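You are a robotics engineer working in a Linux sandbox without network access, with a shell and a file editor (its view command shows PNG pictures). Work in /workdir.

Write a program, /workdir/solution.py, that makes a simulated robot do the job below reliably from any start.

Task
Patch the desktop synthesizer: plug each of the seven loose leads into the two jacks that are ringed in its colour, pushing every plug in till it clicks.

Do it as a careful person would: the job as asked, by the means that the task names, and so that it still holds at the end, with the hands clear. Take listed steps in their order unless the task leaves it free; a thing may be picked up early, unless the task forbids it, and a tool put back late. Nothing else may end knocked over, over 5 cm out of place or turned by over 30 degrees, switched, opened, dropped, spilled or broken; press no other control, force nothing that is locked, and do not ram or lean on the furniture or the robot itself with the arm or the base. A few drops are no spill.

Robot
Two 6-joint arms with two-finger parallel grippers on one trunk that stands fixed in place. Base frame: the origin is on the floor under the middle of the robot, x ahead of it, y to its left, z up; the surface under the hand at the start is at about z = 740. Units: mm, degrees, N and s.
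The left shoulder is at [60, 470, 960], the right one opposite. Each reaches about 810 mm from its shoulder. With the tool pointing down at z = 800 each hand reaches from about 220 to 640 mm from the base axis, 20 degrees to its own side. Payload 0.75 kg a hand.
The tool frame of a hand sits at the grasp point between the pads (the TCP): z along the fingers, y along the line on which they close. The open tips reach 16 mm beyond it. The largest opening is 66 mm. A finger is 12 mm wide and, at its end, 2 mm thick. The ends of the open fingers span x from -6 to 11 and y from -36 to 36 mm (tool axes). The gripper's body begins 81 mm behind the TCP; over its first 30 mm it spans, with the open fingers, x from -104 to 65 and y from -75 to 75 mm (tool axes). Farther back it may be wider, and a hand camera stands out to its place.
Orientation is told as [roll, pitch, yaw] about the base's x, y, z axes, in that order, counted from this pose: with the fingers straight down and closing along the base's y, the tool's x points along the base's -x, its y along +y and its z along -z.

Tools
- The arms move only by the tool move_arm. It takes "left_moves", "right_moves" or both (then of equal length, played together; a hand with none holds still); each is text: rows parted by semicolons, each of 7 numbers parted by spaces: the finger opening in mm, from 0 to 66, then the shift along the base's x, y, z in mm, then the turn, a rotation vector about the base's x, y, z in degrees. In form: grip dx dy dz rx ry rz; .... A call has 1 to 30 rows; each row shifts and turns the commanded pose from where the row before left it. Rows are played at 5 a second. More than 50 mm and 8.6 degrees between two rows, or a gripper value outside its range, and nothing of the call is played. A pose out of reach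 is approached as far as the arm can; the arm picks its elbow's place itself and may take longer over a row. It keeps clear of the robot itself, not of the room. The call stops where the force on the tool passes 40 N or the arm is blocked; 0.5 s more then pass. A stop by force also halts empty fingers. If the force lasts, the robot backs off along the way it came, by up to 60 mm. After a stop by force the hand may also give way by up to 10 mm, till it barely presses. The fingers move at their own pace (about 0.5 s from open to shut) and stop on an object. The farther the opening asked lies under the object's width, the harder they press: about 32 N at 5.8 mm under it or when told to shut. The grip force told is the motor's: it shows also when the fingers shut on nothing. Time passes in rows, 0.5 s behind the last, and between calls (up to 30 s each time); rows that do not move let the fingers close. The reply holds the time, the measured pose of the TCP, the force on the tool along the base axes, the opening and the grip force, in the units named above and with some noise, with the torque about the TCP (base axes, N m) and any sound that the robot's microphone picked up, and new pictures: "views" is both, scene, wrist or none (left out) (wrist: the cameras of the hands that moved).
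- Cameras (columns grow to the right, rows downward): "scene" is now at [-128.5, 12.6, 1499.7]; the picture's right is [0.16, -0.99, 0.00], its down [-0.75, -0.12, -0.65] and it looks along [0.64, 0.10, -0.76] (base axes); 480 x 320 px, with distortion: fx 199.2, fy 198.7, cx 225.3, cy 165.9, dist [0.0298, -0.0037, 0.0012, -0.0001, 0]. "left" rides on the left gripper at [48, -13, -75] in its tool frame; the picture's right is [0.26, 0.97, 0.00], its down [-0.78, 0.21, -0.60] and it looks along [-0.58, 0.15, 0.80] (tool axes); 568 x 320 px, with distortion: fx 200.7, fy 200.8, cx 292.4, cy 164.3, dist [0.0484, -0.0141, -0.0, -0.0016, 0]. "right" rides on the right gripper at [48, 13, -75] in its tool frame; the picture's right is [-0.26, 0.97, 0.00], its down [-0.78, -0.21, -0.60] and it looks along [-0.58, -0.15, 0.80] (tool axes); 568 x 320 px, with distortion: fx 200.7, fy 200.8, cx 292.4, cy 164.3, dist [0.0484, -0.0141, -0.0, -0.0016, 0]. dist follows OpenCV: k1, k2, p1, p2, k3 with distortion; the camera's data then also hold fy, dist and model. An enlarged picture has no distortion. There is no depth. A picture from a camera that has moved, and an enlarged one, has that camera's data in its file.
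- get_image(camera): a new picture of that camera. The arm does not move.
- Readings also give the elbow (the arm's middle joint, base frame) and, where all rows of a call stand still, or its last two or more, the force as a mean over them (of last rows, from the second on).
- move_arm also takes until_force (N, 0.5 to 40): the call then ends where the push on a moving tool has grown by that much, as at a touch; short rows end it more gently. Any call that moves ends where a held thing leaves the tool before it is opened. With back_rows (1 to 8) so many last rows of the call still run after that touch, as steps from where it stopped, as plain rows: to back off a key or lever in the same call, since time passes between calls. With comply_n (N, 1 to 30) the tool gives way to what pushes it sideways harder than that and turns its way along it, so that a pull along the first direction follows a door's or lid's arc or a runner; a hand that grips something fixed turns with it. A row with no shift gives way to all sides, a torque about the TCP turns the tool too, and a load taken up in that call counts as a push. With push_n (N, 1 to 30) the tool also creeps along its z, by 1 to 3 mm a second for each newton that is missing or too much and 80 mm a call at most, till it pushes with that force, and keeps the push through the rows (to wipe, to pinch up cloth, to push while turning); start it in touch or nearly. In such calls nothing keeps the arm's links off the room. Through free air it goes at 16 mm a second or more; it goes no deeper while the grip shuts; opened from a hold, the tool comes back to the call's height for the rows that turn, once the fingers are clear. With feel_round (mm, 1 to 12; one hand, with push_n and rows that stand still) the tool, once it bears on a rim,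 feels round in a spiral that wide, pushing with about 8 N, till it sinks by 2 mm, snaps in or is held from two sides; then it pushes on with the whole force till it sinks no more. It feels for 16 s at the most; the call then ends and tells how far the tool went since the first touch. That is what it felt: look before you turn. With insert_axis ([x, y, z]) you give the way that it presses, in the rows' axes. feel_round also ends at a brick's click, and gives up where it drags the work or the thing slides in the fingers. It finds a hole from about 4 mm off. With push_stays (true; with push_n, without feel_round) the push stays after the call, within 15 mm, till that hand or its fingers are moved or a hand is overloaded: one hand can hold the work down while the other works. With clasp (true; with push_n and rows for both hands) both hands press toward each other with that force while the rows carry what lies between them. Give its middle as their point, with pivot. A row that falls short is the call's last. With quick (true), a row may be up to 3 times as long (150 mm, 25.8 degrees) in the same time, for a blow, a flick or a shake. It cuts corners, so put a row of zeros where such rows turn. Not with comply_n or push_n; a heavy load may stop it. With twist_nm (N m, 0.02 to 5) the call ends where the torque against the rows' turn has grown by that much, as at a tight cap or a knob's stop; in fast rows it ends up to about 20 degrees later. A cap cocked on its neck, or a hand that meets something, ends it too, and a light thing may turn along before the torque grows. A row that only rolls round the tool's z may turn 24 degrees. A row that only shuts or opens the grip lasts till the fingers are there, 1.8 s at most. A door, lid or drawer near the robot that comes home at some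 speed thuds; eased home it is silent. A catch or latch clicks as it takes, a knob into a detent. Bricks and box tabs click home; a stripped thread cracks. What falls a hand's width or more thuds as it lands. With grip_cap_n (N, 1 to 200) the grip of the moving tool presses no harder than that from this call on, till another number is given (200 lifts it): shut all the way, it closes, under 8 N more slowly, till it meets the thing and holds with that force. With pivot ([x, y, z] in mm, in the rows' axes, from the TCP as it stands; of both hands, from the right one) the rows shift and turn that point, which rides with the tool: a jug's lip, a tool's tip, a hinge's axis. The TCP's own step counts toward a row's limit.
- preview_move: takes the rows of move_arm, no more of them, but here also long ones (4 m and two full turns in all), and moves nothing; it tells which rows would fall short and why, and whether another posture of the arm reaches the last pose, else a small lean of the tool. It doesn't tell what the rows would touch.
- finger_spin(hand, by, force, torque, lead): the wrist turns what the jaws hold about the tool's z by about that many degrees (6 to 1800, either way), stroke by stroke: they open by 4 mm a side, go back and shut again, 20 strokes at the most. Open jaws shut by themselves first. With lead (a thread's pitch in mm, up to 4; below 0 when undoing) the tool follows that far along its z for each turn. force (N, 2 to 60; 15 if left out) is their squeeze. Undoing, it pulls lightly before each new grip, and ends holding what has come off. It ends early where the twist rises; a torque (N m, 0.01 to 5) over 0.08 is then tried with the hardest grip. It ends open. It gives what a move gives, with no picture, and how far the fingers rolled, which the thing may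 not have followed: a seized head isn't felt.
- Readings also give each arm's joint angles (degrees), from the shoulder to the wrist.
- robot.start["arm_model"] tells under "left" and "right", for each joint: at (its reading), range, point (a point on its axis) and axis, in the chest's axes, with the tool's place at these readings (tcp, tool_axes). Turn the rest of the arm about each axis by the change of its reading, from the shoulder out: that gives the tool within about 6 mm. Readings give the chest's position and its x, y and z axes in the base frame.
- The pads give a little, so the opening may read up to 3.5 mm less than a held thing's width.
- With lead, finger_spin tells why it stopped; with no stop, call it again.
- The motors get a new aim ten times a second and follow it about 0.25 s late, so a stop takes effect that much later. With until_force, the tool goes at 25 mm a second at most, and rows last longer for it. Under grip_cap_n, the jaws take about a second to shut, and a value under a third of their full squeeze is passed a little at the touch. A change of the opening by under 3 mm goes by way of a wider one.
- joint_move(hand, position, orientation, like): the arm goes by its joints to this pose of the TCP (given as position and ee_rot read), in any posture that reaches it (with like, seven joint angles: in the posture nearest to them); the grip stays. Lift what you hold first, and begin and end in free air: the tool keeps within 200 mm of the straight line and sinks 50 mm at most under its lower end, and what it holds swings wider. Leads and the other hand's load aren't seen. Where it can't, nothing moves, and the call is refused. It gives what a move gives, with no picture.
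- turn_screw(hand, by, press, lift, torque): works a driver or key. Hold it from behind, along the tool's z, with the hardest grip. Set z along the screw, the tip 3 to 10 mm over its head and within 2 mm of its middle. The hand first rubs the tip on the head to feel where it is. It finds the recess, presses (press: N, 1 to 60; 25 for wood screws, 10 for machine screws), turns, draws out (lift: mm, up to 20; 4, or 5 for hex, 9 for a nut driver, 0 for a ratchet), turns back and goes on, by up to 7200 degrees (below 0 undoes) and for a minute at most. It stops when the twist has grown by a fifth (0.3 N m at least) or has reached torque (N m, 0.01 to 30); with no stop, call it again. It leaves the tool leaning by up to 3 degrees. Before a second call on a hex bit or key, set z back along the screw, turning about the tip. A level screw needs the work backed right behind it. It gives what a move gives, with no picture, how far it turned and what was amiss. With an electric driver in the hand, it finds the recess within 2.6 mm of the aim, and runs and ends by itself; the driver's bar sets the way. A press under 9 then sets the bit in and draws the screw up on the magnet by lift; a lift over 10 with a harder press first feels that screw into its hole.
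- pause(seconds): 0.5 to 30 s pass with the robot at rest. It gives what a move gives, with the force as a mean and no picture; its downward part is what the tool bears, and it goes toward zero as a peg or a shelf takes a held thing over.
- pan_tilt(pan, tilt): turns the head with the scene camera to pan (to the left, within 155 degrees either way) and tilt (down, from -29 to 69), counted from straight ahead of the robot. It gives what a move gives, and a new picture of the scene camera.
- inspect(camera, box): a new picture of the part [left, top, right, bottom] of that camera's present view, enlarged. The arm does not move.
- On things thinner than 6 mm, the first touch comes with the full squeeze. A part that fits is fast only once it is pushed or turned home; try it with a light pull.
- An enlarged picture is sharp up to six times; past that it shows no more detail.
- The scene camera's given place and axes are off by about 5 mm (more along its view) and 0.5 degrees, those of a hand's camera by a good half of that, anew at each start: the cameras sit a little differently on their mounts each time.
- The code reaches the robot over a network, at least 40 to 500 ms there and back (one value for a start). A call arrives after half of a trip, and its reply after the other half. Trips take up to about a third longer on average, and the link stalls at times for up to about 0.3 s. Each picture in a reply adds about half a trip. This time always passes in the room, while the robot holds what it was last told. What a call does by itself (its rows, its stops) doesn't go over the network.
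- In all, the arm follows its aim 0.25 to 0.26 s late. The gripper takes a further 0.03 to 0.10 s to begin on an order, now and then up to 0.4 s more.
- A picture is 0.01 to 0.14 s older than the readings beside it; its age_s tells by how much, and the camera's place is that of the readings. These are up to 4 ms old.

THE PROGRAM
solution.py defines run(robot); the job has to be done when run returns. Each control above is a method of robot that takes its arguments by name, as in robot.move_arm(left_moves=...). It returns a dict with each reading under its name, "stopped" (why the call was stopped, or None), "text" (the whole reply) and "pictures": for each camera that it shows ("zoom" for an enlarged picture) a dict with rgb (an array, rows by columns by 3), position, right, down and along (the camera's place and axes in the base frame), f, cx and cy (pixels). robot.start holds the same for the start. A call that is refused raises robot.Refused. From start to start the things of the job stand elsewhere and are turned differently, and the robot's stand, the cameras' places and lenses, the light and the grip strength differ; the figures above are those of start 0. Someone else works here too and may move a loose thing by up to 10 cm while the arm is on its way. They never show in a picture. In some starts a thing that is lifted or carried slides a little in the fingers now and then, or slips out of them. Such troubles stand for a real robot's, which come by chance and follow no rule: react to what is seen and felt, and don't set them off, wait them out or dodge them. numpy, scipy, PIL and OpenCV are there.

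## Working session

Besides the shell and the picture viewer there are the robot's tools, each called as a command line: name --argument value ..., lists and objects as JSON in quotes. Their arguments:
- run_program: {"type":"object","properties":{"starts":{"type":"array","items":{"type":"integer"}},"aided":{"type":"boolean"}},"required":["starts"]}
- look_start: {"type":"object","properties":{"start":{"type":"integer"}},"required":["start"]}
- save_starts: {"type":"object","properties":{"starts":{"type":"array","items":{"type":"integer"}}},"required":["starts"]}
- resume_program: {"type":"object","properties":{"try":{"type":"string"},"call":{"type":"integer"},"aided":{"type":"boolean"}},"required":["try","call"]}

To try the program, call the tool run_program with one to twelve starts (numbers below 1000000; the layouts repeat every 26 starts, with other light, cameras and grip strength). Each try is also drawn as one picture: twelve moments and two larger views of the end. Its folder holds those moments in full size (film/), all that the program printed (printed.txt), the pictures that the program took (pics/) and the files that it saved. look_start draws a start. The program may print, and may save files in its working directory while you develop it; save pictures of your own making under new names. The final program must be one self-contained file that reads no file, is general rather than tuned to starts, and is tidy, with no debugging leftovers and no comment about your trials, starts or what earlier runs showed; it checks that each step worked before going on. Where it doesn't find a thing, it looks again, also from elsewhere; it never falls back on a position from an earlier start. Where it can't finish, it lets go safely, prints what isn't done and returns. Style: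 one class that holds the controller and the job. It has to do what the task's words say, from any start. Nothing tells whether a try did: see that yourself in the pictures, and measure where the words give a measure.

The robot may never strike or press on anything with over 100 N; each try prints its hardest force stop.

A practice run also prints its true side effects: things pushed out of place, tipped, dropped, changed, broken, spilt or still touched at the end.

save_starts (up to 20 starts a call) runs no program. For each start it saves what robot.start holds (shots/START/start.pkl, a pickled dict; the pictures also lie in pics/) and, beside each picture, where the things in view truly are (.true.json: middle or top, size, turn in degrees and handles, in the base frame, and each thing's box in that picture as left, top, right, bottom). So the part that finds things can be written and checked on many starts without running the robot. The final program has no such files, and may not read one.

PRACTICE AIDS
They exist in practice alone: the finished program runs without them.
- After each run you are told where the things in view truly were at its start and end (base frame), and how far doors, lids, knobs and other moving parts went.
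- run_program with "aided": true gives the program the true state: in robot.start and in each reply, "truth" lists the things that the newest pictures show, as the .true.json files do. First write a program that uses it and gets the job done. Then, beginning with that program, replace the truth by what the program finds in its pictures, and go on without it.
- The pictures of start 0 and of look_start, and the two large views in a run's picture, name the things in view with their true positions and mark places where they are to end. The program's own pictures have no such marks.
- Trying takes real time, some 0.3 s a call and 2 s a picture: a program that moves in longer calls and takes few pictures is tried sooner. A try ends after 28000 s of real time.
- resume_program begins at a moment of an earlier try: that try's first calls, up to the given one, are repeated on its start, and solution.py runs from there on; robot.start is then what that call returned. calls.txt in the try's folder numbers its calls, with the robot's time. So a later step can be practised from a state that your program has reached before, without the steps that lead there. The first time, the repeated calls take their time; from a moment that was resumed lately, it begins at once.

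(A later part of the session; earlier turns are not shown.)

```bash
cd /workdir && sed -n 420,900p src/d_job.py
```

```text
        beside = plug.middle + patch(range(-20, 16, 3), (-15, -12, 12, 15)) @ turn(2, plug.yaw).T
        return (self.grasp_costs(hand, plug, GRASPS, self.obstacles(self.seated, plug.middle[0] + 65)) + 8 * self.clutter(beside, 1, own=True).mean()
                + excess(np.degrees(np.arccos(-sight[..., 2])), 25, 20))

    def jack_costs(self, hand, held, jack):
        """Costs of seating a plug in this jack, for each azimuth of the fingers on the panel."""
        p, R = tool_pose(held, self.jack(jack) + UP * FRONT, self.panel[0] @ standing(AZIMUTHS))
        q = inverse(hand, p, R)
        lever = np.cross(R[:, :, 2], UP)[:, None] @ (turn(2, q[:, 0]) @ turn(1, q[:, 1] + q[:, 2]))[:, :, 2:]
        sight = (p + R @ self.eye[hand][1] - self.jack(jack))[:, None, :2] * np.linspace(0.25, 0.8, 12)[:, None]
        others = self.seated - {jack}
        hidden = sum(ramp(norm(sight - (self.jack(other) - self.jack(jack))[:2]).min(1), 15, 6) for other in others)
        return self.costs(hand, p, R, 14., self.obstacles(others, 1000.)) + 2 * lever.ravel() ** 2 + 0.5 * hidden

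    def clutter(self, points, blur, own=False):
        """The share of the table round these points that is not bare; the lead at hand counts only if so asked."""
        bare = cv2.GaussianBlur(self.ground[..., 0 if own else 1], (0, 0), blur / 2, borderType=cv2.BORDER_CONSTANT)
        return 1 - sample(bare, np.atleast_2d(points[..., :2] - WORKSPACE[0])[..., ::-1] / 2).reshape(points.shape[:-1])

    def places(self):
        """Bare places before and beside the synthesizer where a plug can be set down, and their costs."""
        u, v, turns = np.array(list(itertools.product(range(20, -180, -15), range(-325, 326, 25), range(-165, 181, 15)))).T
        middles = self.panel[1] + np.c_[u, v, np.full(len(u), PLUG_RADIUS - PANEL_HEIGHT)] @ self.panel[0].T
        yaws = turns + bearing(self.panel[0][:, 0])
        footprint = middles[:, None] + patch(np.arange(-24, 25, 6), np.arange(-15, 16, 5)) @ np.swapaxes(turn(2, yaws), 1, 2)
        costs = 3 * ramp(self.clutter(footprint, 2).mean(1), 0.02, 0.25) + 4 * self.clutter(middles, 22)
        return Plug(middles[costs < 4], yaws[costs < 4]), costs[costs < 4]

    def tether_costs(self, plug, places, mate, length):
        """Costs of moving a plug to these places while the other end of its cable stays where it is."""
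        away = (places.middle - mate)[:, :2]
        return (excess(norm(away), length, 20) + excess(130, norm(away), 50) + (wrap(bearing(away) - places.yaw) / 80) ** 2
                + (norm(places.middle - plug.middle) / 200) ** 2 + (wrap(places.yaw - plug.yaw) / 150) ** 2)

    def trail_costs(self, plug, jack):
        """Costs of a plug lying here while its mate goes into the jack. From afar it is dragged nearer, and if it points
        toward the jack it swings round: the table should be bare where it ends."""
        away = (plug.middle - self.jack(jack)) * [1, 1, 0]
        drag, swing = np.maximum(norm(away) - SLACK, 0), ramp((away * heading(plug.yaw)).sum(-1), 120, -20)
        rest = plug.middle - drag[..., None] * unit(away) - 45 * swing[..., None] * AHEAD
        upset = np.maximum(ramp(drag, 0, 40), swing)
        return swing ** 2 + (drag / 110) ** 2 + upset * (10 * self.clutter(rest, 22) + 4 * self.clutter((rest + plug.middle) / 2, 22))

    def hang_costs(self, hand, start, places, jack):
        """Costs of lifting a whole lead from a start and laying it out behind these places."""
        track = places.middle - np.array([HANG_SPAN + 10, LAID_SPAN, 210, 140, 70])[:, None, None] * heading(places.yaw)
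        return (0.6 + [4, 8, 2, 2, 2] @ self.clutter(track, 20) + self.trail_costs(Plug(track[1], places.yaw + 180), jack)
                + (norm(track[0] - start) / 700) ** 2 + excess(norm((track[0] - SHOULDER[hand])[:, :2]), 560, 120))

    def detour(self, hand, plug, picking, places, hang, seating, passing):
        """The best plan that sets a plug down at one of these places on its way; seating and passing are the costs from there
        on if the hand shifts its grip and plugs it in, and if it lets go."""
        best = picking.reshape(*picking.shape[:2], -1).argmin(2)[..., None, None]
        grasps = np.take_along_axis(GRASPS.reshape(*picking.shape[:2], -1, 4), best, 2)
        before, after = inverse(hand, *grasp_pose(plug, grasps)), inverse(hand, *grasp_pose(places, GRASPS[..., 0, :]))
        laying = self.grasp_costs(hand, places, GRASPS[..., 0, :], self.obstacles(self.seated))
        jumps = abs(np.diff(after, axis=1, prepend=after[:, :1])).max(-1) > 120
        shifting = np.maximum.accumulate(np.where(jumps | (GRASPS[..., 0, 1] == 0), np.inf, laying), 1) + seating
        over = (places.middle - HANG_SPAN * heading(places.yaw)) * [1, 1, 0] + HANG_HEIGHT * UP
        reach = strain(steer(hand, np.array([4., 0., 12.]), over[:, None, None, None], after[..., 3:]))
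        travel = (abs(after - before)[..., 3:].max(-1) / 180) ** 2
        moving = np.where(hang, reach + 0.3 * travel, travel) + picking.min((2, 3))[..., None]
        costs = moving + np.minimum(shifting, laying + passing)
        k, *grasp = index = least(costs)
        WHY[costs[index]] = f"pick {picking.min((2, 3))[grasp[0], grasp[1]]:.1f} reach {np.where(hang, reach, 0)[index]:.1f} travel {travel[index]:.1f} lay {laying[index]:.1f} turn {laying[(k, slice(0, grasp[0] + 1), *grasp[1:])].max():.1f} {WHY['base'](k)}"  #D
        return (costs[index], grasps[grasp[0], grasp[1], 0], shifting[index] < (laying + passing)[index],
                Plug(places.middle[k], places.yaw[k]), GRASPS[(*grasp, 0)], hang.ravel()[k])

    def plans(self, name, plugs):
        """Ways to go on with a lead: straight to a jack, or by way of a place before the synthesizer."""
        jacks = self.open_jacks(name)
        places, bareness = self.places()
        ready = {hand: self.grasp_costs(hand, places, GRASPS[0, 0, :, 0], self.obstacles(())).min(1) for hand in HANDS}
        able = {hand: strain(inverse(hand, *grasp_pose(places, GRASPS[1::3, :, 0, 0]))).min((1, 2)) for hand in HANDS}
        picking = {(hand, k): self.pick_costs(hand, plug) for hand in HANDS for k, plug in enumerate(plugs)}
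        for jack in jacks:
            seating = {hand: np.array([self.jack_costs(hand, holding(tilt, 180.), jack).min() + (40 - tilt) / 30
                                       for tilt in GRASPS[:2, 0, 0, 0, 0]]) + 0.8 * (JACKS[jack, 0] < 0) for hand in HANDS}
            passing = 1.5 + np.min([ready[hand] + seating[hand][0] for hand in HANDS], 0)
            for (hand, k), costs in picking.items():
                plug, moving, trailing = plugs[k], np.full((2, len(bareness)), np.inf), np.inf
                if len(jacks) == 1:
                    mate, = set(self.jacks_of(name)) - {jack}
                    moving[0], trailing = self.tether_costs(plug, places, self.jack(mate), 170), 0
                else:
                    moving[1] = self.hang_costs(hand, plug.middle, places, jack)
                if len(plugs) == 2:
                    mate = plugs[1 - k]
                    trailing = self.trail_costs(mate, jack)
                    if mate.middle[0] < self.panel[1][0] - 60:
                        moving[0] = self.tether_costs(plug, places, mate.middle, 250) + trailing
                direct = costs[:2, 0] + seating[hand][:, None, None] + trailing
                WHY[direct.min()] = f"pick {costs[:2, 0][least(direct)]:.1f} trail {trailing:.1f} seat {seating[hand]}"  #D
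                yield Plan(direct.min(), hand, plug, GRASPS[:2, 0][least(direct)], jack)
                base = 0.5 + bareness + moving.min(0)
                rough = base + np.minimum(ready[hand] + seating[hand][0], able[hand] + passing) + costs.min()
                ranked = np.argsort(rough)[:np.sum(rough < rough.min(initial=np.inf) + 5)]
                chosen = np.array([k for yaw in set(places.yaw) for k in ranked[places.yaw[ranked] == yaw][:24:2]], int)
                if len(chosen):
                    column = chosen[:, None, None, None]
                    WHY['base'] = lambda k: f"bare {bareness[chosen[k]]:.1f} move {moving.min(0)[chosen[k]]:.1f} pass {passing[chosen[k]]:.1f} seat {seating[hand][0]:.1f}"  #D
                    cost, grasp, keep, *way = self.detour(hand, plug, costs, Plug(places.middle[chosen], places.yaw[chosen]),
                                                          moving.argmin(0)[column], (base + seating[hand][0])[column],
                                                          (base + passing)[column])
                    yield Plan(cost, hand, plug, grasp, jack if keep else None, *way)

    def restarts(self, name):
        """Ways to draw a lead's one seated plug out again and lay the whole lead out anew. They grow cheaper with each
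        mishap of the other plug, and dearer each time that one is taken."""
        grasp, (places, bareness) = GRASPS[0, 0, 0, 0], self.places()
        for hand, jack in itertools.product(HANDS, self.seated.intersection(self.jacks_of(name))):
            costs = (7 + 4 * self.unplugged - 3 * len(self.mishaps) + self.jack_costs(hand, holding(*grasp[:2]), jack).min()
                     + bareness + self.grasp_costs(hand, places, grasp, self.obstacles(self.seated))
                     + self.hang_costs(hand, self.jack(jack), places, jack))
            for k in np.argsort(costs)[:1]:
                yield Plan(costs[k], hand, None, grasp, None, Plug(places.middle[k], places.yaw[k]), grasp, True)

    # The job.

    def pick(self, hand, name, plug, grasp):
        """Takes a lying plug. The fingers come down shut, so that no cable gets between them, and open for each look."""
        self.busy, seen, wide = hand, plug, 0.45 * abs(grasp[3])
        plug = Plug(plug.middle + self.offset[hand], plug.yaw)
        self.come_over(hand, *self.backed(hand, plug, grasp, 110))
        for distance, gap, reach, speed in ((65, 44., 36., 45.), (24, 26 + wide, 6., 15.)):
            self.line(hand, *self.backed(hand, plug, grasp, distance), gap=1., speed=speed, tolerance=15.)
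            self.grip(hand, gap)
            plug, grasp = self.spot_plug(hand, name, plug, grasp, reach)
        say('   offset', plug.middle - seen.middle)  #D
        self.offset[hand] += np.clip(plug.middle - seen.middle - self.offset[hand], -15, 15) / 2
        self.seize(hand, plug, grasp, 19 + wide)

    def backed(self, hand, plug, grasp, distance):
        """The pose of a grasp, drawn back along the line on which the hand's camera sees the plug."""
        p, R = grasp_pose(plug, grasp)
        return p - distance * R @ unit(grip_point(R) - self.eye[hand][1] - self.mount(hand)), R

    def seize(self, hand, plug, grasp, gap):
        """Brings the open fingers down on the table round the plug and shuts them."""
        self.line(hand, *self.backed(hand, plug, grasp, -1.5), gap=gap, speed=9., touch=True, tolerance=14.)
        p, R = self.neutral(hand)
        if self.command(hand, [(p - UP, R)] * 3, 0., touch=True)['stopped']:
            self.grip(hand, 0.)
        say('   gap', self.state[hand + '_finger_gap'])  #D
        self.held, self.facets = holding(*grasp[:2]), None
        self.taken = Plug(plug.middle, plug.yaw + grasp[3]), np.r_[grasp[:3], 0]
        self.check_hold(hand)

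    def gauge_hold(self, hand, name):
        """Measures how a plug that has just been taken sits; where it does not show well, again a little higher up."""
        for _ in range(2):
            p, R = self.poses[hand]
            around = p + (self.held[1] + patch((-20, 38), (-10, 10)) @ self.held[0].T) @ R.T
            self.spot_held(hand, name, self.placed(hand, self.zoom(hand, around)))
            if self.facets is not None:
                break
            self.line(hand, p + 25 * UP, speed=20.)

    def check_hold(self, hand):
        if not 7.5 < self.state[hand + '_finger_gap'] < 13:
            self.held = None
            raise Trouble('the fingers do not hold the plug')

    def lay_out(self, hand, name, place, wrist):
        """Lifts the whole lead, steers the held plug's mate over a spot behind the place, lets it down there and draws the
        cable out toward the place."""
        p, R = self.poses[hand]
        start, spot = p + R @ self.held[1], place.middle - HANG_SPAN * heading(place.yaw)
        self.carry(hand, [(np.r_[start[:2], HANG_HEIGHT], 0)], wrist, speed=20., ease=4.)
        self.carry(hand, [(np.r_[spot[:2], HANG_HEIGHT], 1), (np.r_[spot[:2], TABLE + 365], 1)], wrist,
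                   speed=28., ease=5.5, tolerance=35.)
        self.check_hold(hand)
        p, R = self.poses[hand]
        start = p + R @ self.held[1]
        mate = self.spot_mate(name, start - self.offset[hand] - LAID_SPAN * UP) + self.offset[hand]
        over = start + (spot - mate) * [1, 1, 0]
        start, end = np.r_[over[:2], TABLE + 290], place.middle + 30 * UP
        self.carry(hand, [(over, 0), (start, 0)], wrist, speed=12., ease=3., tolerance=35.)
        peek('down')  #D
        self.carry(hand, [(start + (end - start) * [s, s, 1 - (1 - s) ** 0.7], 0) for s in np.linspace(0.1, 1, 10)], wrist, speed=22.)
        self.check_hold(hand)
        peek('laid')  #D
        say('   LAID', place.middle - self.offset[hand] - LAID_SPAN * heading(place.yaw), wrap(place.yaw + 180))  #D

    def move_over(self, hand, place, wrist):
        """Takes the held plug to just above a place on the table."""
        p, R = self.poses[hand]
        start = p + R @ self.held[1]
        level = start[2] + 60
        self.carry(hand, [(np.r_[start[:2], level], 0), (np.r_[place.middle[:2], level], 1), (place.middle + UP * 30, 1)],
                   wrist, speed=30.)
        self.check_hold(hand)

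    def set_down(self, hand, name, place, grasp, hang=False):
        """Sets the held plug on the table; with hang, the whole lead is laid out anew behind it."""
        p, R = grasp_pose(place, grasp)
        wrist = inverse(hand, p + UP * 30, R)[3:]
        if hang:
            self.lay_out(hand, name, place, wrist)
        else:
            self.move_over(hand, place, wrist)
        for height in (4, -3, -10):
            self.line(hand, p + height * UP, R, speed=12., touch=True, tolerance=18.)
            if self.poses[hand][0][2] > p[2] + height + 2:
                break

    def shift_grip(self, hand, name, place, grasp):
        """Tilts the fingers into the grasp for plugging in; the plug lies on the table and stays caged between them."""
        p, R = self.poses[hand]
        plug = Plug(np.r_[(p + R @ self.held[1])[:2], (p + R @ grip_point(R))[2]], place.yaw)
        self.grip(hand, 16.)
        self.held, grasps = None, np.linspace(grasp, np.r_[GRASPS[0, 0, 0, 0, 0], grasp[1:]], 16)
        path = inverse(hand, *grasp_pose(Plug(plug.middle + 3 * UP, plug.yaw), grasps))
        self.follow(hand, np.vstack([self.joints(hand), path]), speed=15., tolerance=12.)
        self.seize(hand, *self.spot_plug(hand, name, plug, grasps[-1], 8.), 16.)

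    def tip(self, hand):
        """Where the held plug's tip is."""
        p, R = self.poses[hand]
        return p + R @ (self.held[1] + TIP * self.held[0][:, 0])

    def sight_jack(self, hand, jack, spread):
        """Renews the hand's own idea of the jack: its hole's place and its axes. Gives the picture."""
        self.socket, picture = self.spot_panel(hand, jack, self.socket, spread)
        offset = (self.jack(jack, self.socket) - self.tip(hand)) @ self.socket[0]
        self.hole = self.tip(hand) + self.panel[0] @ offset
        self.socket = self.socket[0], self.hole - self.socket[0] @ JACKS[jack]
        say('   tip', -offset, 'slant', np.degrees(np.arccos(-self.poses[hand][1] @ self.held[0][:, 0] @ self.socket[0][:, 2])))  #D
        return picture

    def depth(self, hand):
        return self.hole[2] - self.tip(hand)[2]

    def push(self, hand, trim):
        """Pushes the held plug down harder and harder for as long as its pin is in the hole, and home once it has clicked.
        Tells whether it has."""
        (p, R), tip = self.poses[hand], self.tip(hand)

        def bear(force, angle):
            rock, sunk = rotmat(R[:, 1] * angle), tip[2] - self.tip(hand)[2]
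            pivot = np.r_[tip[:2], self.hole[2] + sunk]
            reply = self.press(hand, pivot + rock @ (p - pivot) - (sunk + 2.5) * UP, rock @ R, -force * UP, trim)
            say('   push', force, angle, (self.tip(hand) - self.hole) @ self.panel[0], self.state[hand + '_ft_force'])  #D
            return 'snap' in str(reply.get('heard'))

        for force, angle in PUSHES:
            if bear(force, angle):
                with contextlib.suppress(Trouble):
                    bear(min(force + 6, PUSHES[-1][0]), 0)
                self.command(hand, [self.neutral(hand)], touch=True)
                return True
            if force > 10 and self.depth(hand) < 3.5:
                break
        return False

    def plug_in(self, hand, name, jack):
        """Stands the held plug over the jack, glides its tip into the hole and pushes it in till it clicks."""
        def hover(offset):
            return tool_pose(self.held, self.hole + offset - TIP * axes[:, 0], axes)

        self.gauge_hold(hand, name)
        azimuth = AZIMUTHS[self.jack_costs(hand, self.held, jack).argmin()]
        self.socket = self.panel[0], self.panel[1] + self.offset[hand]
        self.hole, axes = self.jack(jack, self.socket), self.panel[0] @ standing(azimuth)
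        radial = bearing(self.hole - SHOULDER[hand])
        oblique = wrap(bearing(-axes[:, 2]) - radial)
        glide = UP - 0.9 * heading(radial + np.copysign(np.clip(abs(oblique), 25, 65), oblique))
        p, R = self.poses[hand]
        start, goal = p + R @ self.held[1], self.hole + (42 + TIP) * UP + 65 * axes[:, 2]
        self.carry(hand, [(start + UP * 30, 0), (start + (goal - start) * [0.15, 0.15, 1], 0.1), (goal, 1)],
                   inverse(hand, *hover(36 * glide))[3:], speed=35., tolerance=18.)
        self.check_hold(hand)
        self.sight_jack(hand, jack, (10., 2.5))
        axes, across, aside = self.socket[0] @ standing(azimuth), unit(np.cross(UP, glide)), np.zeros(3)
        misses, drifts, jams = [], [0.], 0
        say('   azimuth', azimuth, 'oblique', oblique, 'glide', glide)  #D
        self.line(hand, *hover(36 * glide), speed=20., tolerance=14.)
        while len(misses) < 6 and jams < 2:
            self.line(hand, *hover(14 * glide), speed=20., tolerance=14.)
            self.line(hand, *hover(9 * glide), tolerance=10.)
            self.check_hold(hand)
            self.spot_held(hand, name, self.sight_jack(hand, jack, (3., 1.)))
            for height in (5, 2, -1.5):
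                trim = self.trim(hand)
                self.line(hand, *hover(aside + (height + 0.8) * glide - 0.8 * UP), trim=trim)
            if self.push(hand, trim):
                self.seated.add(jack)
                return
            picture = self.sight_jack(hand, jack, (2.5, 1.))
            depth = self.depth(hand)
            if depth < 6:  # the tip rests beside the hole, which tells how far along the line of sight it truly is
                sight = unit(self.tip(hand) - picture['position'])
                slide = np.clip(depth / (sight @ self.socket[0][:, 2]), -3, 3) * sight
                drifts.append((self.tip(hand) - self.hole - aside) @ across)
                self.held = self.held[0], self.held[1] + slide @ self.poses[hand][1]
                misses = [miss + slide for miss in misses] + [self.tip(hand) - self.hole]
                aside = likeliest_hole(misses) - np.clip(np.mean(drifts), -2, 2) * across
                say('   MISS slide', slide @ sight, 'at', misses[-1], 'next', aside)  #D
            else:
                jams += 1
                say('   JAM', depth)  #D
            p, R = self.poses[hand]
            self.line(hand, p + UP * (depth + 10), R, speed=8.)
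        raise Trouble('the plug has not clicked in')

    def unplug(self, hand, jack):
        """Takes the plug that sits in a jack and draws it out."""
        def around(distance):
            p, R = tool_pose(self.held, self.hole + FRONT * UP, self.socket[0] @ standing(azimuth))
            return p + distance * unit(UP - R[:, 2]), R

        self.busy, self.held, self.facets = hand, holding(*GRASPS[0, 0, 0, 0, :2]), None
        azimuth = AZIMUTHS[self.jack_costs(hand, self.held, jack).argmin()]
        self.socket = self.panel[0], self.panel[1] + self.offset[hand]
        self.hole = self.jack(jack, self.socket)
        self.come_over(hand, *around(110))
        for distance, spread in ((75, (10., 2.5)), (35, (3., 1.))):
            self.line(hand, *around(distance), gap=18., speed=25., tolerance=14.)
            self.sight_jack(hand, jack, spread)
        self.line(hand, *around(0), speed=12., tolerance=10.)
        self.grip(hand, 0.)
        self.check_hold(hand)
        p, R = self.poses[hand]
        for force in (12, 17, 22, 27, 32):
            self.press(hand, np.r_[p[:2], self.poses[hand][0][2] + 2], R, force * UP, 0.)
            say('   pull', force, self.poses[hand][0] - p, self.state[hand + '_ft_force'])  #D
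            if self.depth(hand) < 4:
                self.seated.remove(jack)
                return self.line(hand, p + 60 * UP, R, speed=20.)
        self.held = None
        raise Trouble('the plug does not come out')

    def advance(self, name):
        """Does the next step for a lead: plugs in one end, or lays the lead where that can be done."""
        plugs = self.find_lead(name, doubt=len(self.mishaps) == 2)
        if name in FORCE and not self.unplugged and len(self.open_jacks(name)) == 1: plugs = []  #D
        plan = min([*self.plans(name, plugs), *self.restarts(name)], key=lambda plan: plan.cost, default=Plan(np.inf))
        show(plan)  #D
        if not plan.cost < HOPELESS:
            raise Trouble('no hand can take its plug' if plugs else 'no loose plug is to be seen')
        hand = plan.hand
        place = plan.place and Plug(plan.place.middle + self.offset[hand], plan.place.yaw)
        if plan.plug:
            self.pick(hand, name, plan.plug, plan.grasp)
        else:
            self.mishaps, self.unplugged, self.taken = [], self.unplugged + 1, (place, plan.laying)
            self.unplug(hand, *self.seated.intersection(self.jacks_of(name)))
        if place:
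            self.set_down(hand, name, place, plan.laying, plan.hang)
            if plan.jack is not None:
                self.shift_grip(hand, name, place, plan.laying)
        if plan.jack is not None:
            self.plug_in(hand, name, plan.jack)
        self.withdraw()

    def recover(self, name):
        """After a trouble: notes where it happened, puts a held plug back where it was taken, and withdraws."""
        hand = self.busy
        if hand:
            self.mishaps.append(self.poses[hand])
            self.aim[hand] = self.neutral(hand)
            with contextlib.suppress(Trouble):
                if self.held:
                    self.check_hold(hand)
                    self.set_down(hand, name, *self.taken)
            for _ in range(3):
                with contextlib.suppress(Trouble):
                    return self.withdraw()

    def order(self):
        """The leads in the order of work: what lies before the synthesizer, then those whose jacks others would hem in, then
        each side from the synthesizer outward, which clears the table for the next; last those of the front row alone."""
        pictures = self.survey(*WORKSPACE)
        found = {name: self.loose_plugs(pictures, WORKSPACE, name) for name in LEADS}
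        self.first_seen = {name: np.mean([plug.middle for plug in plugs], 0) for name, plugs in found.items() if plugs}

        def rank(name):
            jacks = JACKS[self.jacks_of(name)]
            neighbours = (norm(jacks[:, None] - JACKS[list(self.rings)]) < 45).sum(1).max() - 1
            aside = (self.first_seen.get(name, self.panel[1]) - self.panel[1])[1]
            return jacks[:, 0].max() < 0, abs(aside) > 160, neighbours < 3, aside < 0, abs(aside)

        return sorted(found, key=rank)

    def connect(self, name):
        """Works on a lead till both its plugs are in, or it has had too many setbacks."""
        self.mishaps, self.unplugged, setbacks = [], 0, 0
        for _ in range(12):
            if not self.open_jacks(name) or setbacks >= 6:
                break
            keep(self, name)  #D
            try:
                self.advance(name)
            except (Trouble, self.robot.Refused) as trouble:
                print(f'{name} lead: {trouble}')
                setbacks += 1 if self.busy else 3
                self.recover(name)

    def prepare(self):
        """Parks the hands and looks for the synthesizer, with the head turned otherwise where it does not show well."""
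        for hand in HANDS:
            self.park(hand)
        for pan, tilt in ((0, 52), (-8, 46), (8, 57)):
            self.scene = self.call('pan_tilt', pan=pan, tilt=tilt)['pictures']['scene']
            if restore(self): return  #D
            if self.read_panel():
                return
        raise Trouble('its ringed jacks are not to be seen')

    def run(self):
        try:
            self.prepare()
        except (Trouble, self.robot.Refused) as trouble:
            print(f'The synthesizer is not patched: {trouble}')
            return
        names = self.order()
        names = self.names = self.__dict__.get('names') or names  #D
        names = names[:LIMIT]  #D
        for _ in range(2):
            for name in names:
                self.connect(name)
            keep(self, 'pass')  #D
            pictures = self.track_panel()
            draw_plan(pictures, *self.front_zone())  #D
            names = [name for name in names if self.open_jacks(name)]
            if not names:
                break
        keep(self, 'end')  #D
        print(f"Not fully plugged in: {', '.join(names)}" if names else 'All seven leads are plugged in.')


def run(robot):
    robot = Counted(robot)  #D
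    Patcher(robot).run()
    finish()  #D
```

```bash
cd /workdir && cat src/a_math.py src/b_kin.py && cat src/z_dev.py && cat mk.py
```

```text
import collections
import contextlib
import itertools

import cv2
import numpy as np
from scipy.optimize import least_squares
from scipy.spatial.transform import Rotation

# The robot.
HANDS = ('left', 'right')
SHOULDER = {'left': np.array([60., 470., 960.]), 'right': np.array([60., -470., 960.])}
JOINT_SIGNS = {'left': np.array([-1, 1, 1, -1, 1, -1]), 'right': np.ones(6)}
TOOL_DOWN = np.diag([-1., 1., -1.])
UPPER_ARM, UPPER_ARM_ANGLE = np.hypot(300, 59.55), np.degrees(np.arctan2(59.55, 300))
FOREARM, HAND_LENGTH = 300., 199.7
FRICTION = np.array([0.33, 0.56, 0.42, 0.04, 0.08, 0.2])  # degrees that a moving joint trails its command
TRIM = np.array([0.6, 0.8, 0.8, 3., 1., 3.])  # and by how much that may vary
STIFFNESS = np.array([75., 255., 215., 16., 70., 10.])  # N m per radian
STAND_FRONT, STAND_TOP = 195., 835.
TABLE = 740.
AHEAD, UP = np.eye(3)[::2]
WORKSPACE = np.array([[200., -730.], [690., 590.]])

# The synthesizer, about the middle of its jacks: x toward the knobs, y to the left.
PANEL_HEIGHT = 43.
CASE = np.array([[-49., -155., -PANEL_HEIGHT], [79., 155., 0.]])
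JACKS = np.array([[-21. + 42 * row, 120. - 30 * col, 0.] for row in (0, 1) for col in range(9)])
RING = 12.
HUES = {'red': 2, 'orange': 25, 'yellow': 50, 'green': 128, 'blue': 222, 'purple': 278}
LEADS = (*HUES, 'white')
BOUNCE_HUE = 4.  # light thrown back by the wood shifts warm colours this far toward red

# A plug, along its axis from the middle of its body.
TIP, FRONT, GRIP, REAR, TAIL = 26., 12., -6., -13., -21.
PLUG_RADIUS, PIN_RADIUS, TIP_RADIUS = 5.2, 1.6, 0.8
HEXAGON = np.array([(0, 6 * np.cos(a), 6 * np.sin(a)) for a in np.radians(np.arange(0, 360, 60))])
# Its outline: place along the axis, radius, share of the radius to the side, and which end (0 for the flanks).
OUTLINE = np.array([(along, radius, side, 0) for side in (-1, 1) for along, radius in
                    [(a, 5.75) for a in np.linspace(-11, 10, 8)] + [(-16, 3.5), (-18, 3.2), (-20, 2.9), (-24, 1.8)]]
                   + [(FRONT, 5.6, side, 1) for side in np.linspace(-0.7, 0.7, 8)]
                   + [(REAR, 5.6, side, -1) for side in (-0.9, -0.8, 0.8, 0.9)])
HANG_HEIGHT = TABLE + 455  # with one plug held this high, the other hangs well clear of the table
HANG_SPAN, LAID_SPAN = 320., 275.  # how far the hand draws a hanging lead out, and how far apart its plugs then are
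SLACK = 210.  # a lying plug is dragged till it is this near to its mate's jack

# Ways to take a lying plug: tilt toward its pin, roll of the hand, lean about its axis, and skew that shutting takes out.
# The first two tilts, with the first roll, are fit for plugging in.
GRASPS = np.stack(np.meshgrid((40., 35., 25., 15., 0., -15., -25., -35.), (180., 0.), (0., -12., 12.),
                              (0., -12., 12., -24., 24.), indexing='ij'), -1)
AZIMUTHS = np.arange(-100, 101, 5.)  # of the fingers over the panel
PUSHES = ((7, 0), (11, 0), (15, 0), (20, 0), (20, 5), (20, -5), (26, 0), (30, 0))  # force, and angle to rock a plug that jams
HOPELESS = 40.  # a plan that costs more is not tried

Plug = collections.namedtuple('Plug', 'middle yaw')
Plan = collections.namedtuple('Plan', 'cost hand plug grasp jack place laying hang', defaults=(None,) * 7)


class Trouble(Exception):
    """A step has not worked."""


def turn(axis, degrees):
    """Rotation matrices about the x (0), y (1) or z (2) axis."""
    a = np.radians(degrees)
    R = np.zeros(np.shape(a) + (3, 3))
    i, j = (axis + 1) % 3, (axis + 2) % 3
    R[..., axis, axis] = 1
    R[..., i, i] = R[..., j, j] = np.cos(a)
    R[..., j, i] = np.sin(a)
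    R[..., i, j] = -np.sin(a)
    return R


def rotvec(R):
    return np.degrees(Rotation.from_matrix(R).as_rotvec())


def rotmat(vector):
    return Rotation.from_rotvec(np.radians(vector)).as_matrix()


def wrap(degrees):
    return (np.asarray(degrees) + 180) % 360 - 180


def norm(v):
    return np.linalg.norm(v, axis=-1)


def heading(degrees):
    return turn(2, degrees)[..., 0]


def bearing(v):
    return np.degrees(np.arctan2(v[..., 1], v[..., 0]))


def ramp(x, low, high):
    return np.clip((x - low) / (high - low), 0, 1)


def excess(x, limit, scale):
    return (np.maximum(x - limit, 0) / scale) ** 2


def least(costs):
    return np.unravel_index(costs.argmin(), costs.shape)


def circle(radius, count):
    return radius * heading(np.arange(count) * 360 / count)


def camera_axes(picture):
    u, _, v = np.linalg.svd(np.array([picture['right'], picture['down'], picture['along']], float).T)
    return u @ v


def pixels(picture, Q):
    """Pixel coordinates of points given in the camera's frame."""
    depth = np.maximum(Q[..., 2], 1)
    x, y = Q[..., 0] / depth, Q[..., 1] / depth
    if 'dist' in picture:
        k1, k2, p1, p2, k3 = picture['dist']
        r = np.minimum(x * x + y * y, 3.2)
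        g = 1 + r * (k1 + r * (k2 + r * k3))
        x, y = x * g + 2 * p1 * x * y + p2 * (r + 2 * x * x), y * g + p1 * (r + 2 * y * y) + 2 * p2 * x * y
    return np.stack([picture['cx'] + picture['f'] * x, picture['cy'] + picture.get('fy', picture['f']) * y], -1)


def project(picture, P):
    return pixels(picture, (P - picture['position']) @ camera_axes(picture))


def in_view(picture, uv):
    return ((uv >= 0) & (uv <= np.array(picture['rgb'].shape[1::-1]) - 1)).all(-1)


def sample(image, uv):
    """Bilinear values of an image at pixel coordinates; zero outside."""
    flat = uv.reshape(-1, uv.shape[-2], 2).astype(np.float32)
    return cv2.remap(image, flat, None, cv2.INTER_LINEAR).reshape(uv.shape[:-1] + image.shape[2:])


def plan_grid(low, high, step, z):
    """Points of a level plane, rows along x and columns along y."""
    X, Y = np.meshgrid(np.arange(low[0], high[0], step), np.arange(low[1], high[1], step), indexing='ij')
    return np.stack([X, Y, np.full_like(X, z)], -1)


def plan_view(pictures, P):
    """What the pictures show at these points; later pictures cover earlier ones."""
    view = np.zeros(P.shape, np.float32)
    for picture in pictures:
        uv = project(picture, P)
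        seen = in_view(picture, uv)
        view[seen] = sample(picture['rgb'], uv)[seen]
    return view


def overhead(pictures, centre, half):
    """A picture as from straight above, made of what the pictures show in the level plane round a centre."""
    P = plan_grid(centre - half, centre + half, 0.5, centre[2])
    return {'rgb': plan_view(pictures, P), 'position': P[0, 0] + 1000 * UP, 'f': 2000., 'cx': 0., 'cy': 0.,
            'right': (0, 1, 0), 'down': (1, 0, 0), 'along': (0, 0, -1)}


def forward(hand, q):
    """Tool position and axes for joint angles (waist, shoulder, elbow, forearm roll, pitch, roll)."""
    R = turn(2, q[..., 0])
    p = SHOULDER[hand] + (R @ turn(1, q[..., 1] + UPPER_ARM_ANGLE))[..., 2] * UPPER_ARM
    R = R @ turn(1, q[..., 1] + q[..., 2])
    p = p + R[..., 2] * FOREARM
    R = R @ wrist_axes(q[..., 3:])
    return p + R[..., 2] * HAND_LENGTH, R


def wrist_axes(wrist):
    return turn(2, wrist[..., 0]) @ turn(1, wrist[..., 1]) @ turn(2, wrist[..., 2])


def arm_angles(hand, position, point, elbow):
    """Waist, shoulder and elbow that bring a point of the forearm's frame nearest to a position, within the elbow's range."""
    w = position - SHOULDER[hand]
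    radius = np.sqrt(np.maximum(norm(w[..., :2]) ** 2 - point[..., 1] ** 2, 1))
    length = np.hypot(point[..., 0], point[..., 2])
    bend = np.arccos(np.clip((radius ** 2 + w[..., 2] ** 2 - UPPER_ARM ** 2 - length ** 2) / (2 * UPPER_ARM * length), -1, 1))
    offset = np.arctan2(point[..., 0], point[..., 2]) - np.radians(UPPER_ARM_ANGLE)
    bend = np.clip(bend - offset, *np.radians(elbow)) + offset
    lean = np.arctan2(radius, w[..., 2]) - np.arctan2(length * np.sin(bend), UPPER_ARM + length * np.cos(bend))
    return np.stack([bearing(w) - np.degrees(np.arctan2(point[..., 1], radius)), np.degrees(lean) - UPPER_ARM_ANGLE,
                     np.degrees(bend - offset)], -1)


def inverse(hand, p, R):
    """Joint angles for a tool pose, with the elbow up and a positive wrist pitch."""
    arm = arm_angles(hand, p - R[..., 2] * HAND_LENGTH, UP * FOREARM, (0., 180.))
    M = np.swapaxes(turn(2, arm[..., 0]) @ turn(1, arm[..., 1] + arm[..., 2]), -1, -2) @ R
    wrist = [bearing(M[..., 2]), np.degrees(np.arccos(np.clip(M[..., 2, 2], -1, 1))),
             np.degrees(np.arctan2(M[..., 2, 1], -M[..., 2, 0]))]
    return np.concatenate([arm, np.stack(wrist, -1)], -1)


def steer(hand, point, position, wrist):
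    """Joint angles that bring a point of the tool as near to a position as they can with the wrist's angles given."""
    offset = UP * FOREARM + (wrist_axes(wrist) @ (UP * HAND_LENGTH + point)[..., None])[..., 0]
    return np.concatenate([arm_angles(hand, position, offset, (24., 158.)), wrist], -1)


def sag(q):
    """What has to be added to joint angles so that the soft joints come to rest there."""
    forearm = turn(1, q[1] + q[2])
    moment = np.cross(UP, (forearm @ wrist_axes(q[3:]))[:, 2])
    upper, lower = np.sin(np.radians(q[1] + UPPER_ARM_ANGLE)), forearm[0, 2]
    return -np.array([0, 0.25 * upper + 0.85 * lower + 0.27 * moment[1], 0.66 * lower,
                      moment @ forearm[:, 2], 0.32 * moment @ (forearm @ turn(2, q[3]))[:, 1], 0])


def strain(q):
    """Cost of a posture: it rises toward the joints' ends and the straight wrist, and is infinite past them."""
    parts = np.stack([ramp(q[..., 1], 60, 68.5), ramp(q[..., 2], 55, 34), ramp(q[..., 2], 150, 165),
                      ramp(abs(q[..., 3]), 145, 165), ramp(q[..., 4], 27, 13), ramp(q[..., 4], 100, 118),
                      ramp(abs(q[..., 5]), 150, 166)])
    return np.where(parts.max(0) < 1, (parts ** 2).sum(0), np.inf)


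def tool_axes(azimuth, tilt, roll, lean=0.):
    """Fingers tilted from straight down toward the azimuth; at roll 0 the hand camera is underneath."""
    return turn(2, azimuth) @ turn(0, lean) @ turn(1, 180 - np.asarray(tilt)) @ turn(2, roll)


def grip_point(R):
    """Where a lying plug's axis crosses the pads when the fingertips touch the table with these axes."""
    rise = R[..., 2, 0]
    return np.stack([3.6 - 3.3 * rise, 0 * rise, 11 + 1.3 * abs(rise)], -1)


def holding(tilt, roll):
    """A plug's axes and middle in tool axes, once it is picked up with this tilt and roll."""
    R = tool_axes(0., tilt, roll)
    return np.swapaxes(R, -1, -2), grip_point(R) - GRIP * R[..., 0, :]


def lying(yaw, lean=0.):
    return turn(2, yaw) @ turn(0, lean)


def standing(azimuth):
    """Axes of a plug with its pin down and the fingers pointing toward the azimuth."""
    return turn(2, azimuth + 180) @ turn(1, 90.)


def tool_pose(held, middle, axes):
    """The tool's pose that gives a held plug this middle and these axes."""
    R = axes @ np.swapaxes(held[0], -1, -2)
    return middle - (R @ held[1][..., None])[..., 0], R


def grasp_pose(plug, grasp):
    """The tool's pose with the open fingers round a lying plug; for many of both, the plugs run along the first axis."""
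    tilt, roll, lean, skew = np.moveaxis(grasp, -1, 0)
    yaw = np.reshape(plug.yaw, np.shape(plug.yaw) + (1,) * tilt.ndim)
    middle = plug.middle.reshape(yaw.shape + (3,)) + GRIP * (heading(yaw) - heading(yaw + skew))
    return tool_pose(holding(tilt, roll), middle, lying(yaw + skew, lean))


def finger_points(gap):
    """Corners of both fingers' cross-sections from the tip back, in tool axes."""
    sections = (((-1.3, 8.5), 1.2, 16), ((-4.6, 10.5), 6, 6), ((-8, 12.5), 11.3, -5), ((-14, 17), 14, -16),
                ((-21, 22), 18, -28), ((-28, 28), 22, -42), ((-18, 18), 22, -70))
    return np.array([[(x, side * (gap / 2 + y), z) for xs, thickness, z in sections for x in xs for y in (0, thickness)]
                     for side in (-1, 1)])


def hand_points(gap):
    """Points on the outline of the fingers, the gripper, its cameras and the wrist, in tool axes."""
    bar = [(x, y, z) for x in (-16, 16) for z in (-76, -100) for y in range(-75, 76, 25)]
    body = [(x, y, z) for y in (-21, 0, 21) for x, z in ((-104, -95), (-106, -112), (-82, -102), (-60, -108), (-80, -135),
                                                          (48, -72), (65, -81), (60, -100), (-30, -150), (30, -150))]
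    corners = finger_points(gap).reshape(2, -1, 2, 2, 3)
    return np.vstack([corners.reshape(-1, 3), (corners[:, 1:] + corners[:, :-1]).mean(3).reshape(-1, 3) / 2, bar, body])


def pose_cost(hand, p, R, gap, boxes):
    """Cost of tool poses: the posture's strain and the hand's nearness to the table and to boxes (axes, origin, low, high)."""
    cost = strain(inverse(hand, p, R))
    reached = np.isfinite(cost)
    points = hand_points(gap)
    P = p[reached][:, None] + points @ np.swapaxes(R[reached], -1, -2)
    room = np.where(points[:, 2] < -20, P[..., 2] - TABLE, np.inf)
    for axes, origin, low, high in boxes:
        Q = (P - origin) @ axes
        outside = np.maximum(low - Q, Q - high)
        room = np.minimum(room, norm(np.maximum(outside, 0)) + np.minimum(outside.max(-1), 0))
    margin = 2 + 0.06 * norm(points - [4, 0, 16])
    cost[reached] += (np.maximum(10 - (room - margin).min(-1), 0) / 7) ** 3
    return cost


def paced(hand, path, speed, ease):
    """Rows along a dense joint path, at most speed mm apart, that gather and lose speed over about ease rows."""
    p, R = forward(hand, path)
    steps = np.max([norm(np.diff(p, axis=0)) / speed, norm(rotvec(R[1:] @ np.swapaxes(R[:-1], 1, 2))) / 8,
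                    abs(np.diff(path, axis=0)).max(1) / 11], 0)
    done = np.r_[0, np.cumsum(steps + 1e-9)]
    k = np.arange(int(np.ceil(done[-1] + 0.65 * ease)))
    share = np.minimum(np.minimum(k + 1, 0.5 + 0.75 * k[::-1]) / ease, 1)
    marks = np.cumsum(share) / share.sum() * done[-1]
    return np.stack([np.interp(marks, done, joint) for joint in path.T], -1)


def likeliest_hole(misses):
    """Where to aim next, from the place where a hole is thought to be, after a tip has come down beside it at these places."""
    P = plan_grid((-5, -5), (5.1, 5.1), 0.5, 0.)
    chance = np.exp(-norm(P) ** 2 / 8) * np.prod([ramp(norm((P - miss)[..., :2]), 0.8, 2.2) + 0.02 for miss in misses], 0)
    return P[least(-cv2.GaussianBlur(chance, (0, 0), 2))]


import sys, pickle, base64, time
np.set_printoptions(precision=1, suppress=True, linewidth=220, legacy='1.25')
WHY = {}
DEV = {'calls': 0, 'n': 0, 'ims': {}}
class Counted:
    def __init__(s, robot):
        s._r = robot; DEV['robot'] = s; DEV['out'] = sys.stdout; sys.stdout = open('out.txt', 'w', buffering=1); DEV['calls'] = BASE; DEV['time'] = 0; DEV['t0'] = time.time()
    def __getattr__(s, k):
        v = getattr(s._r, k)
        if k in ('start', 'Refused'): return v
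        def f(**a):
            DEV['calls'] += 1; r = v(**a); DEV['time'] = r.get('time', DEV['time'])
            if r.get('heard'): say('   heard', r['heard'], k)
            for p in (r.get('pictures') or {}).values(): p['call'] = DEV['calls']
            return r
        return f
def say(*a): print(f"{DEV['calls']:4d}", *[round(float(x), 2) if isinstance(x, (float, np.floating)) else x for x in a])
def note(kind, **k):
    for key in ('picture', 'side'):
        if key in k: k[key] = dict(k[key]); k[key]['rgb'] = cv2.imencode('.jpg', k[key]['rgb'], [cv2.IMWRITE_JPEG_QUALITY, 97, cv2.IMWRITE_JPEG_SAMPLING_FACTOR, cv2.IMWRITE_JPEG_SAMPLING_FACTOR_444])[1]
    pickle.dump((kind, DEV['calls'], k), open('notes.pkl', 'ab'))
def dots(picture, P, colour):
    im = DEV['ims'].setdefault(picture['call'], picture['rgb'][:, :, ::-1].copy())
    for old in list(DEV['ims'])[:-4]: del DEV['ims'][old]
    for u, v in project(picture, P):
        if abs(u) + abs(v) < 9000: cv2.circle(im, (int(u * 4), int(v * 4)), 4, colour, -1, cv2.LINE_AA, 2)
    cv2.imwrite(f"v{picture['call']:04d}.jpg", im)
def draw(picture, middle, axes):
    dots(picture, np.vstack([plug_rim(picture['position'], middle[None], axes[None, :, 0], np.zeros(1), 0)[0][0], middle + TIP * axes[:, 0]]), (255, 255, 0))
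def draw_edges(picture, middle, axes):
    dots(picture, middle + plug_edges((picture['position'] - middle) @ axes)[0][::2] @ axes.T, (255, 255, 0))
def draw_rings(picture, panel):
    dots(picture, (JACKS[:, None] + circle(RING, 8)).reshape(-1, 3) @ panel[0].T + panel[1], (255, 0, 255))
def draw_plan(pictures, low, high):
    cv2.imwrite(f"s{DEV['calls']:04d}.jpg", plan_view(pictures, plan_grid(low, high + 90 * np.array([1, 0]), 1., TABLE + 5))[::-1, ::-1, ::-1].astype(np.uint8))
def peek(tag):
    if PEEK: cv2.imwrite(f"p{DEV['calls'] + 1:04d}.jpg", DEV['robot'].inspect(camera='scene', box=[105, 70, 345, 230])['pictures']['zoom']['rgb'][:, :, ::-1]); say('  peek', tag)
KEYS = ('panel', 'rings', 'palette', 'offset', 'seated', 'first_seen', 'sightings', 'cast', 'names', 'eye', 'lens')
def keep(job, name):
    say(f"== {name} t={DEV['time']} real={time.time() - DEV['t0']:.0f} seated={sorted(job.seated)}")
    pickle.dump({**{k: getattr(job, k) for k in KEYS}, 'lens': {h: {**job.lens[h], 'rgb': np.zeros((320, 568, 0))} for h in HANDS}}, open(f"state{DEV['calls']:04d}.pkl", 'wb'))
def show(p):
    f = lambda q: q and f'({q.middle[0]:.0f},{q.middle[1]:.0f})@{wrap(q.yaw):.0f}'
    say(' PLAN', p.cost, p.hand, f(p.plug), p.grasp, 'jack', p.jack, *(['via', f(p.place), p.laying, 'HANG' * int(p.hang)] if p.place else []), '|', WHY.get(p.cost)); WHY.clear()
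def restore(job):
    if RESUME: job.__dict__.update(pickle.loads(base64.b64decode(RESUME)))
    return bool(RESUME)
def finish():
    lines = open('out.txt').read().split('\n'); sys.stdout = DEV['out']
    print('\n'.join([l[:110] for l in lines if l and not l[:4].strip().isdigit()] + [l for l in lines if '== end' in l]))
#!/usr/bin/env python3
"""mk.py [final] [limit=N] [peek=1] [resume=runs/xxx:call]"""
import sys,base64,re
a=dict(x.split('=') if '=' in x else (x,1) for x in sys.argv[1:])
src=''.join(open(f'/workdir/src/{f}.py').read() for f in ('a_math','b_kin','c_see','d_job'))
if 'final' in a:
    src=''.join(l for l in src.splitlines(True) if not l.rstrip().endswith('#D'))
else:
    res,base='',0
    if 'resume' in a:
        d,c=a['resume'].split(':'); base=int(c); res=base64.b64encode(open(f'{d}/state{base:04d}.pkl','rb').read()).decode()
    src+=open('/workdir/src/z_dev.py').read()+f"FORCE={a.get('force','')!r}\nLIMIT={a.get('limit',7)}\nPEEK={a.get('peek',0)}\nBASE={base}\nRESUME={res!r}\n"
open('/workdir/solution.py','w').write(src); compile(src,'solution.py','exec')
```

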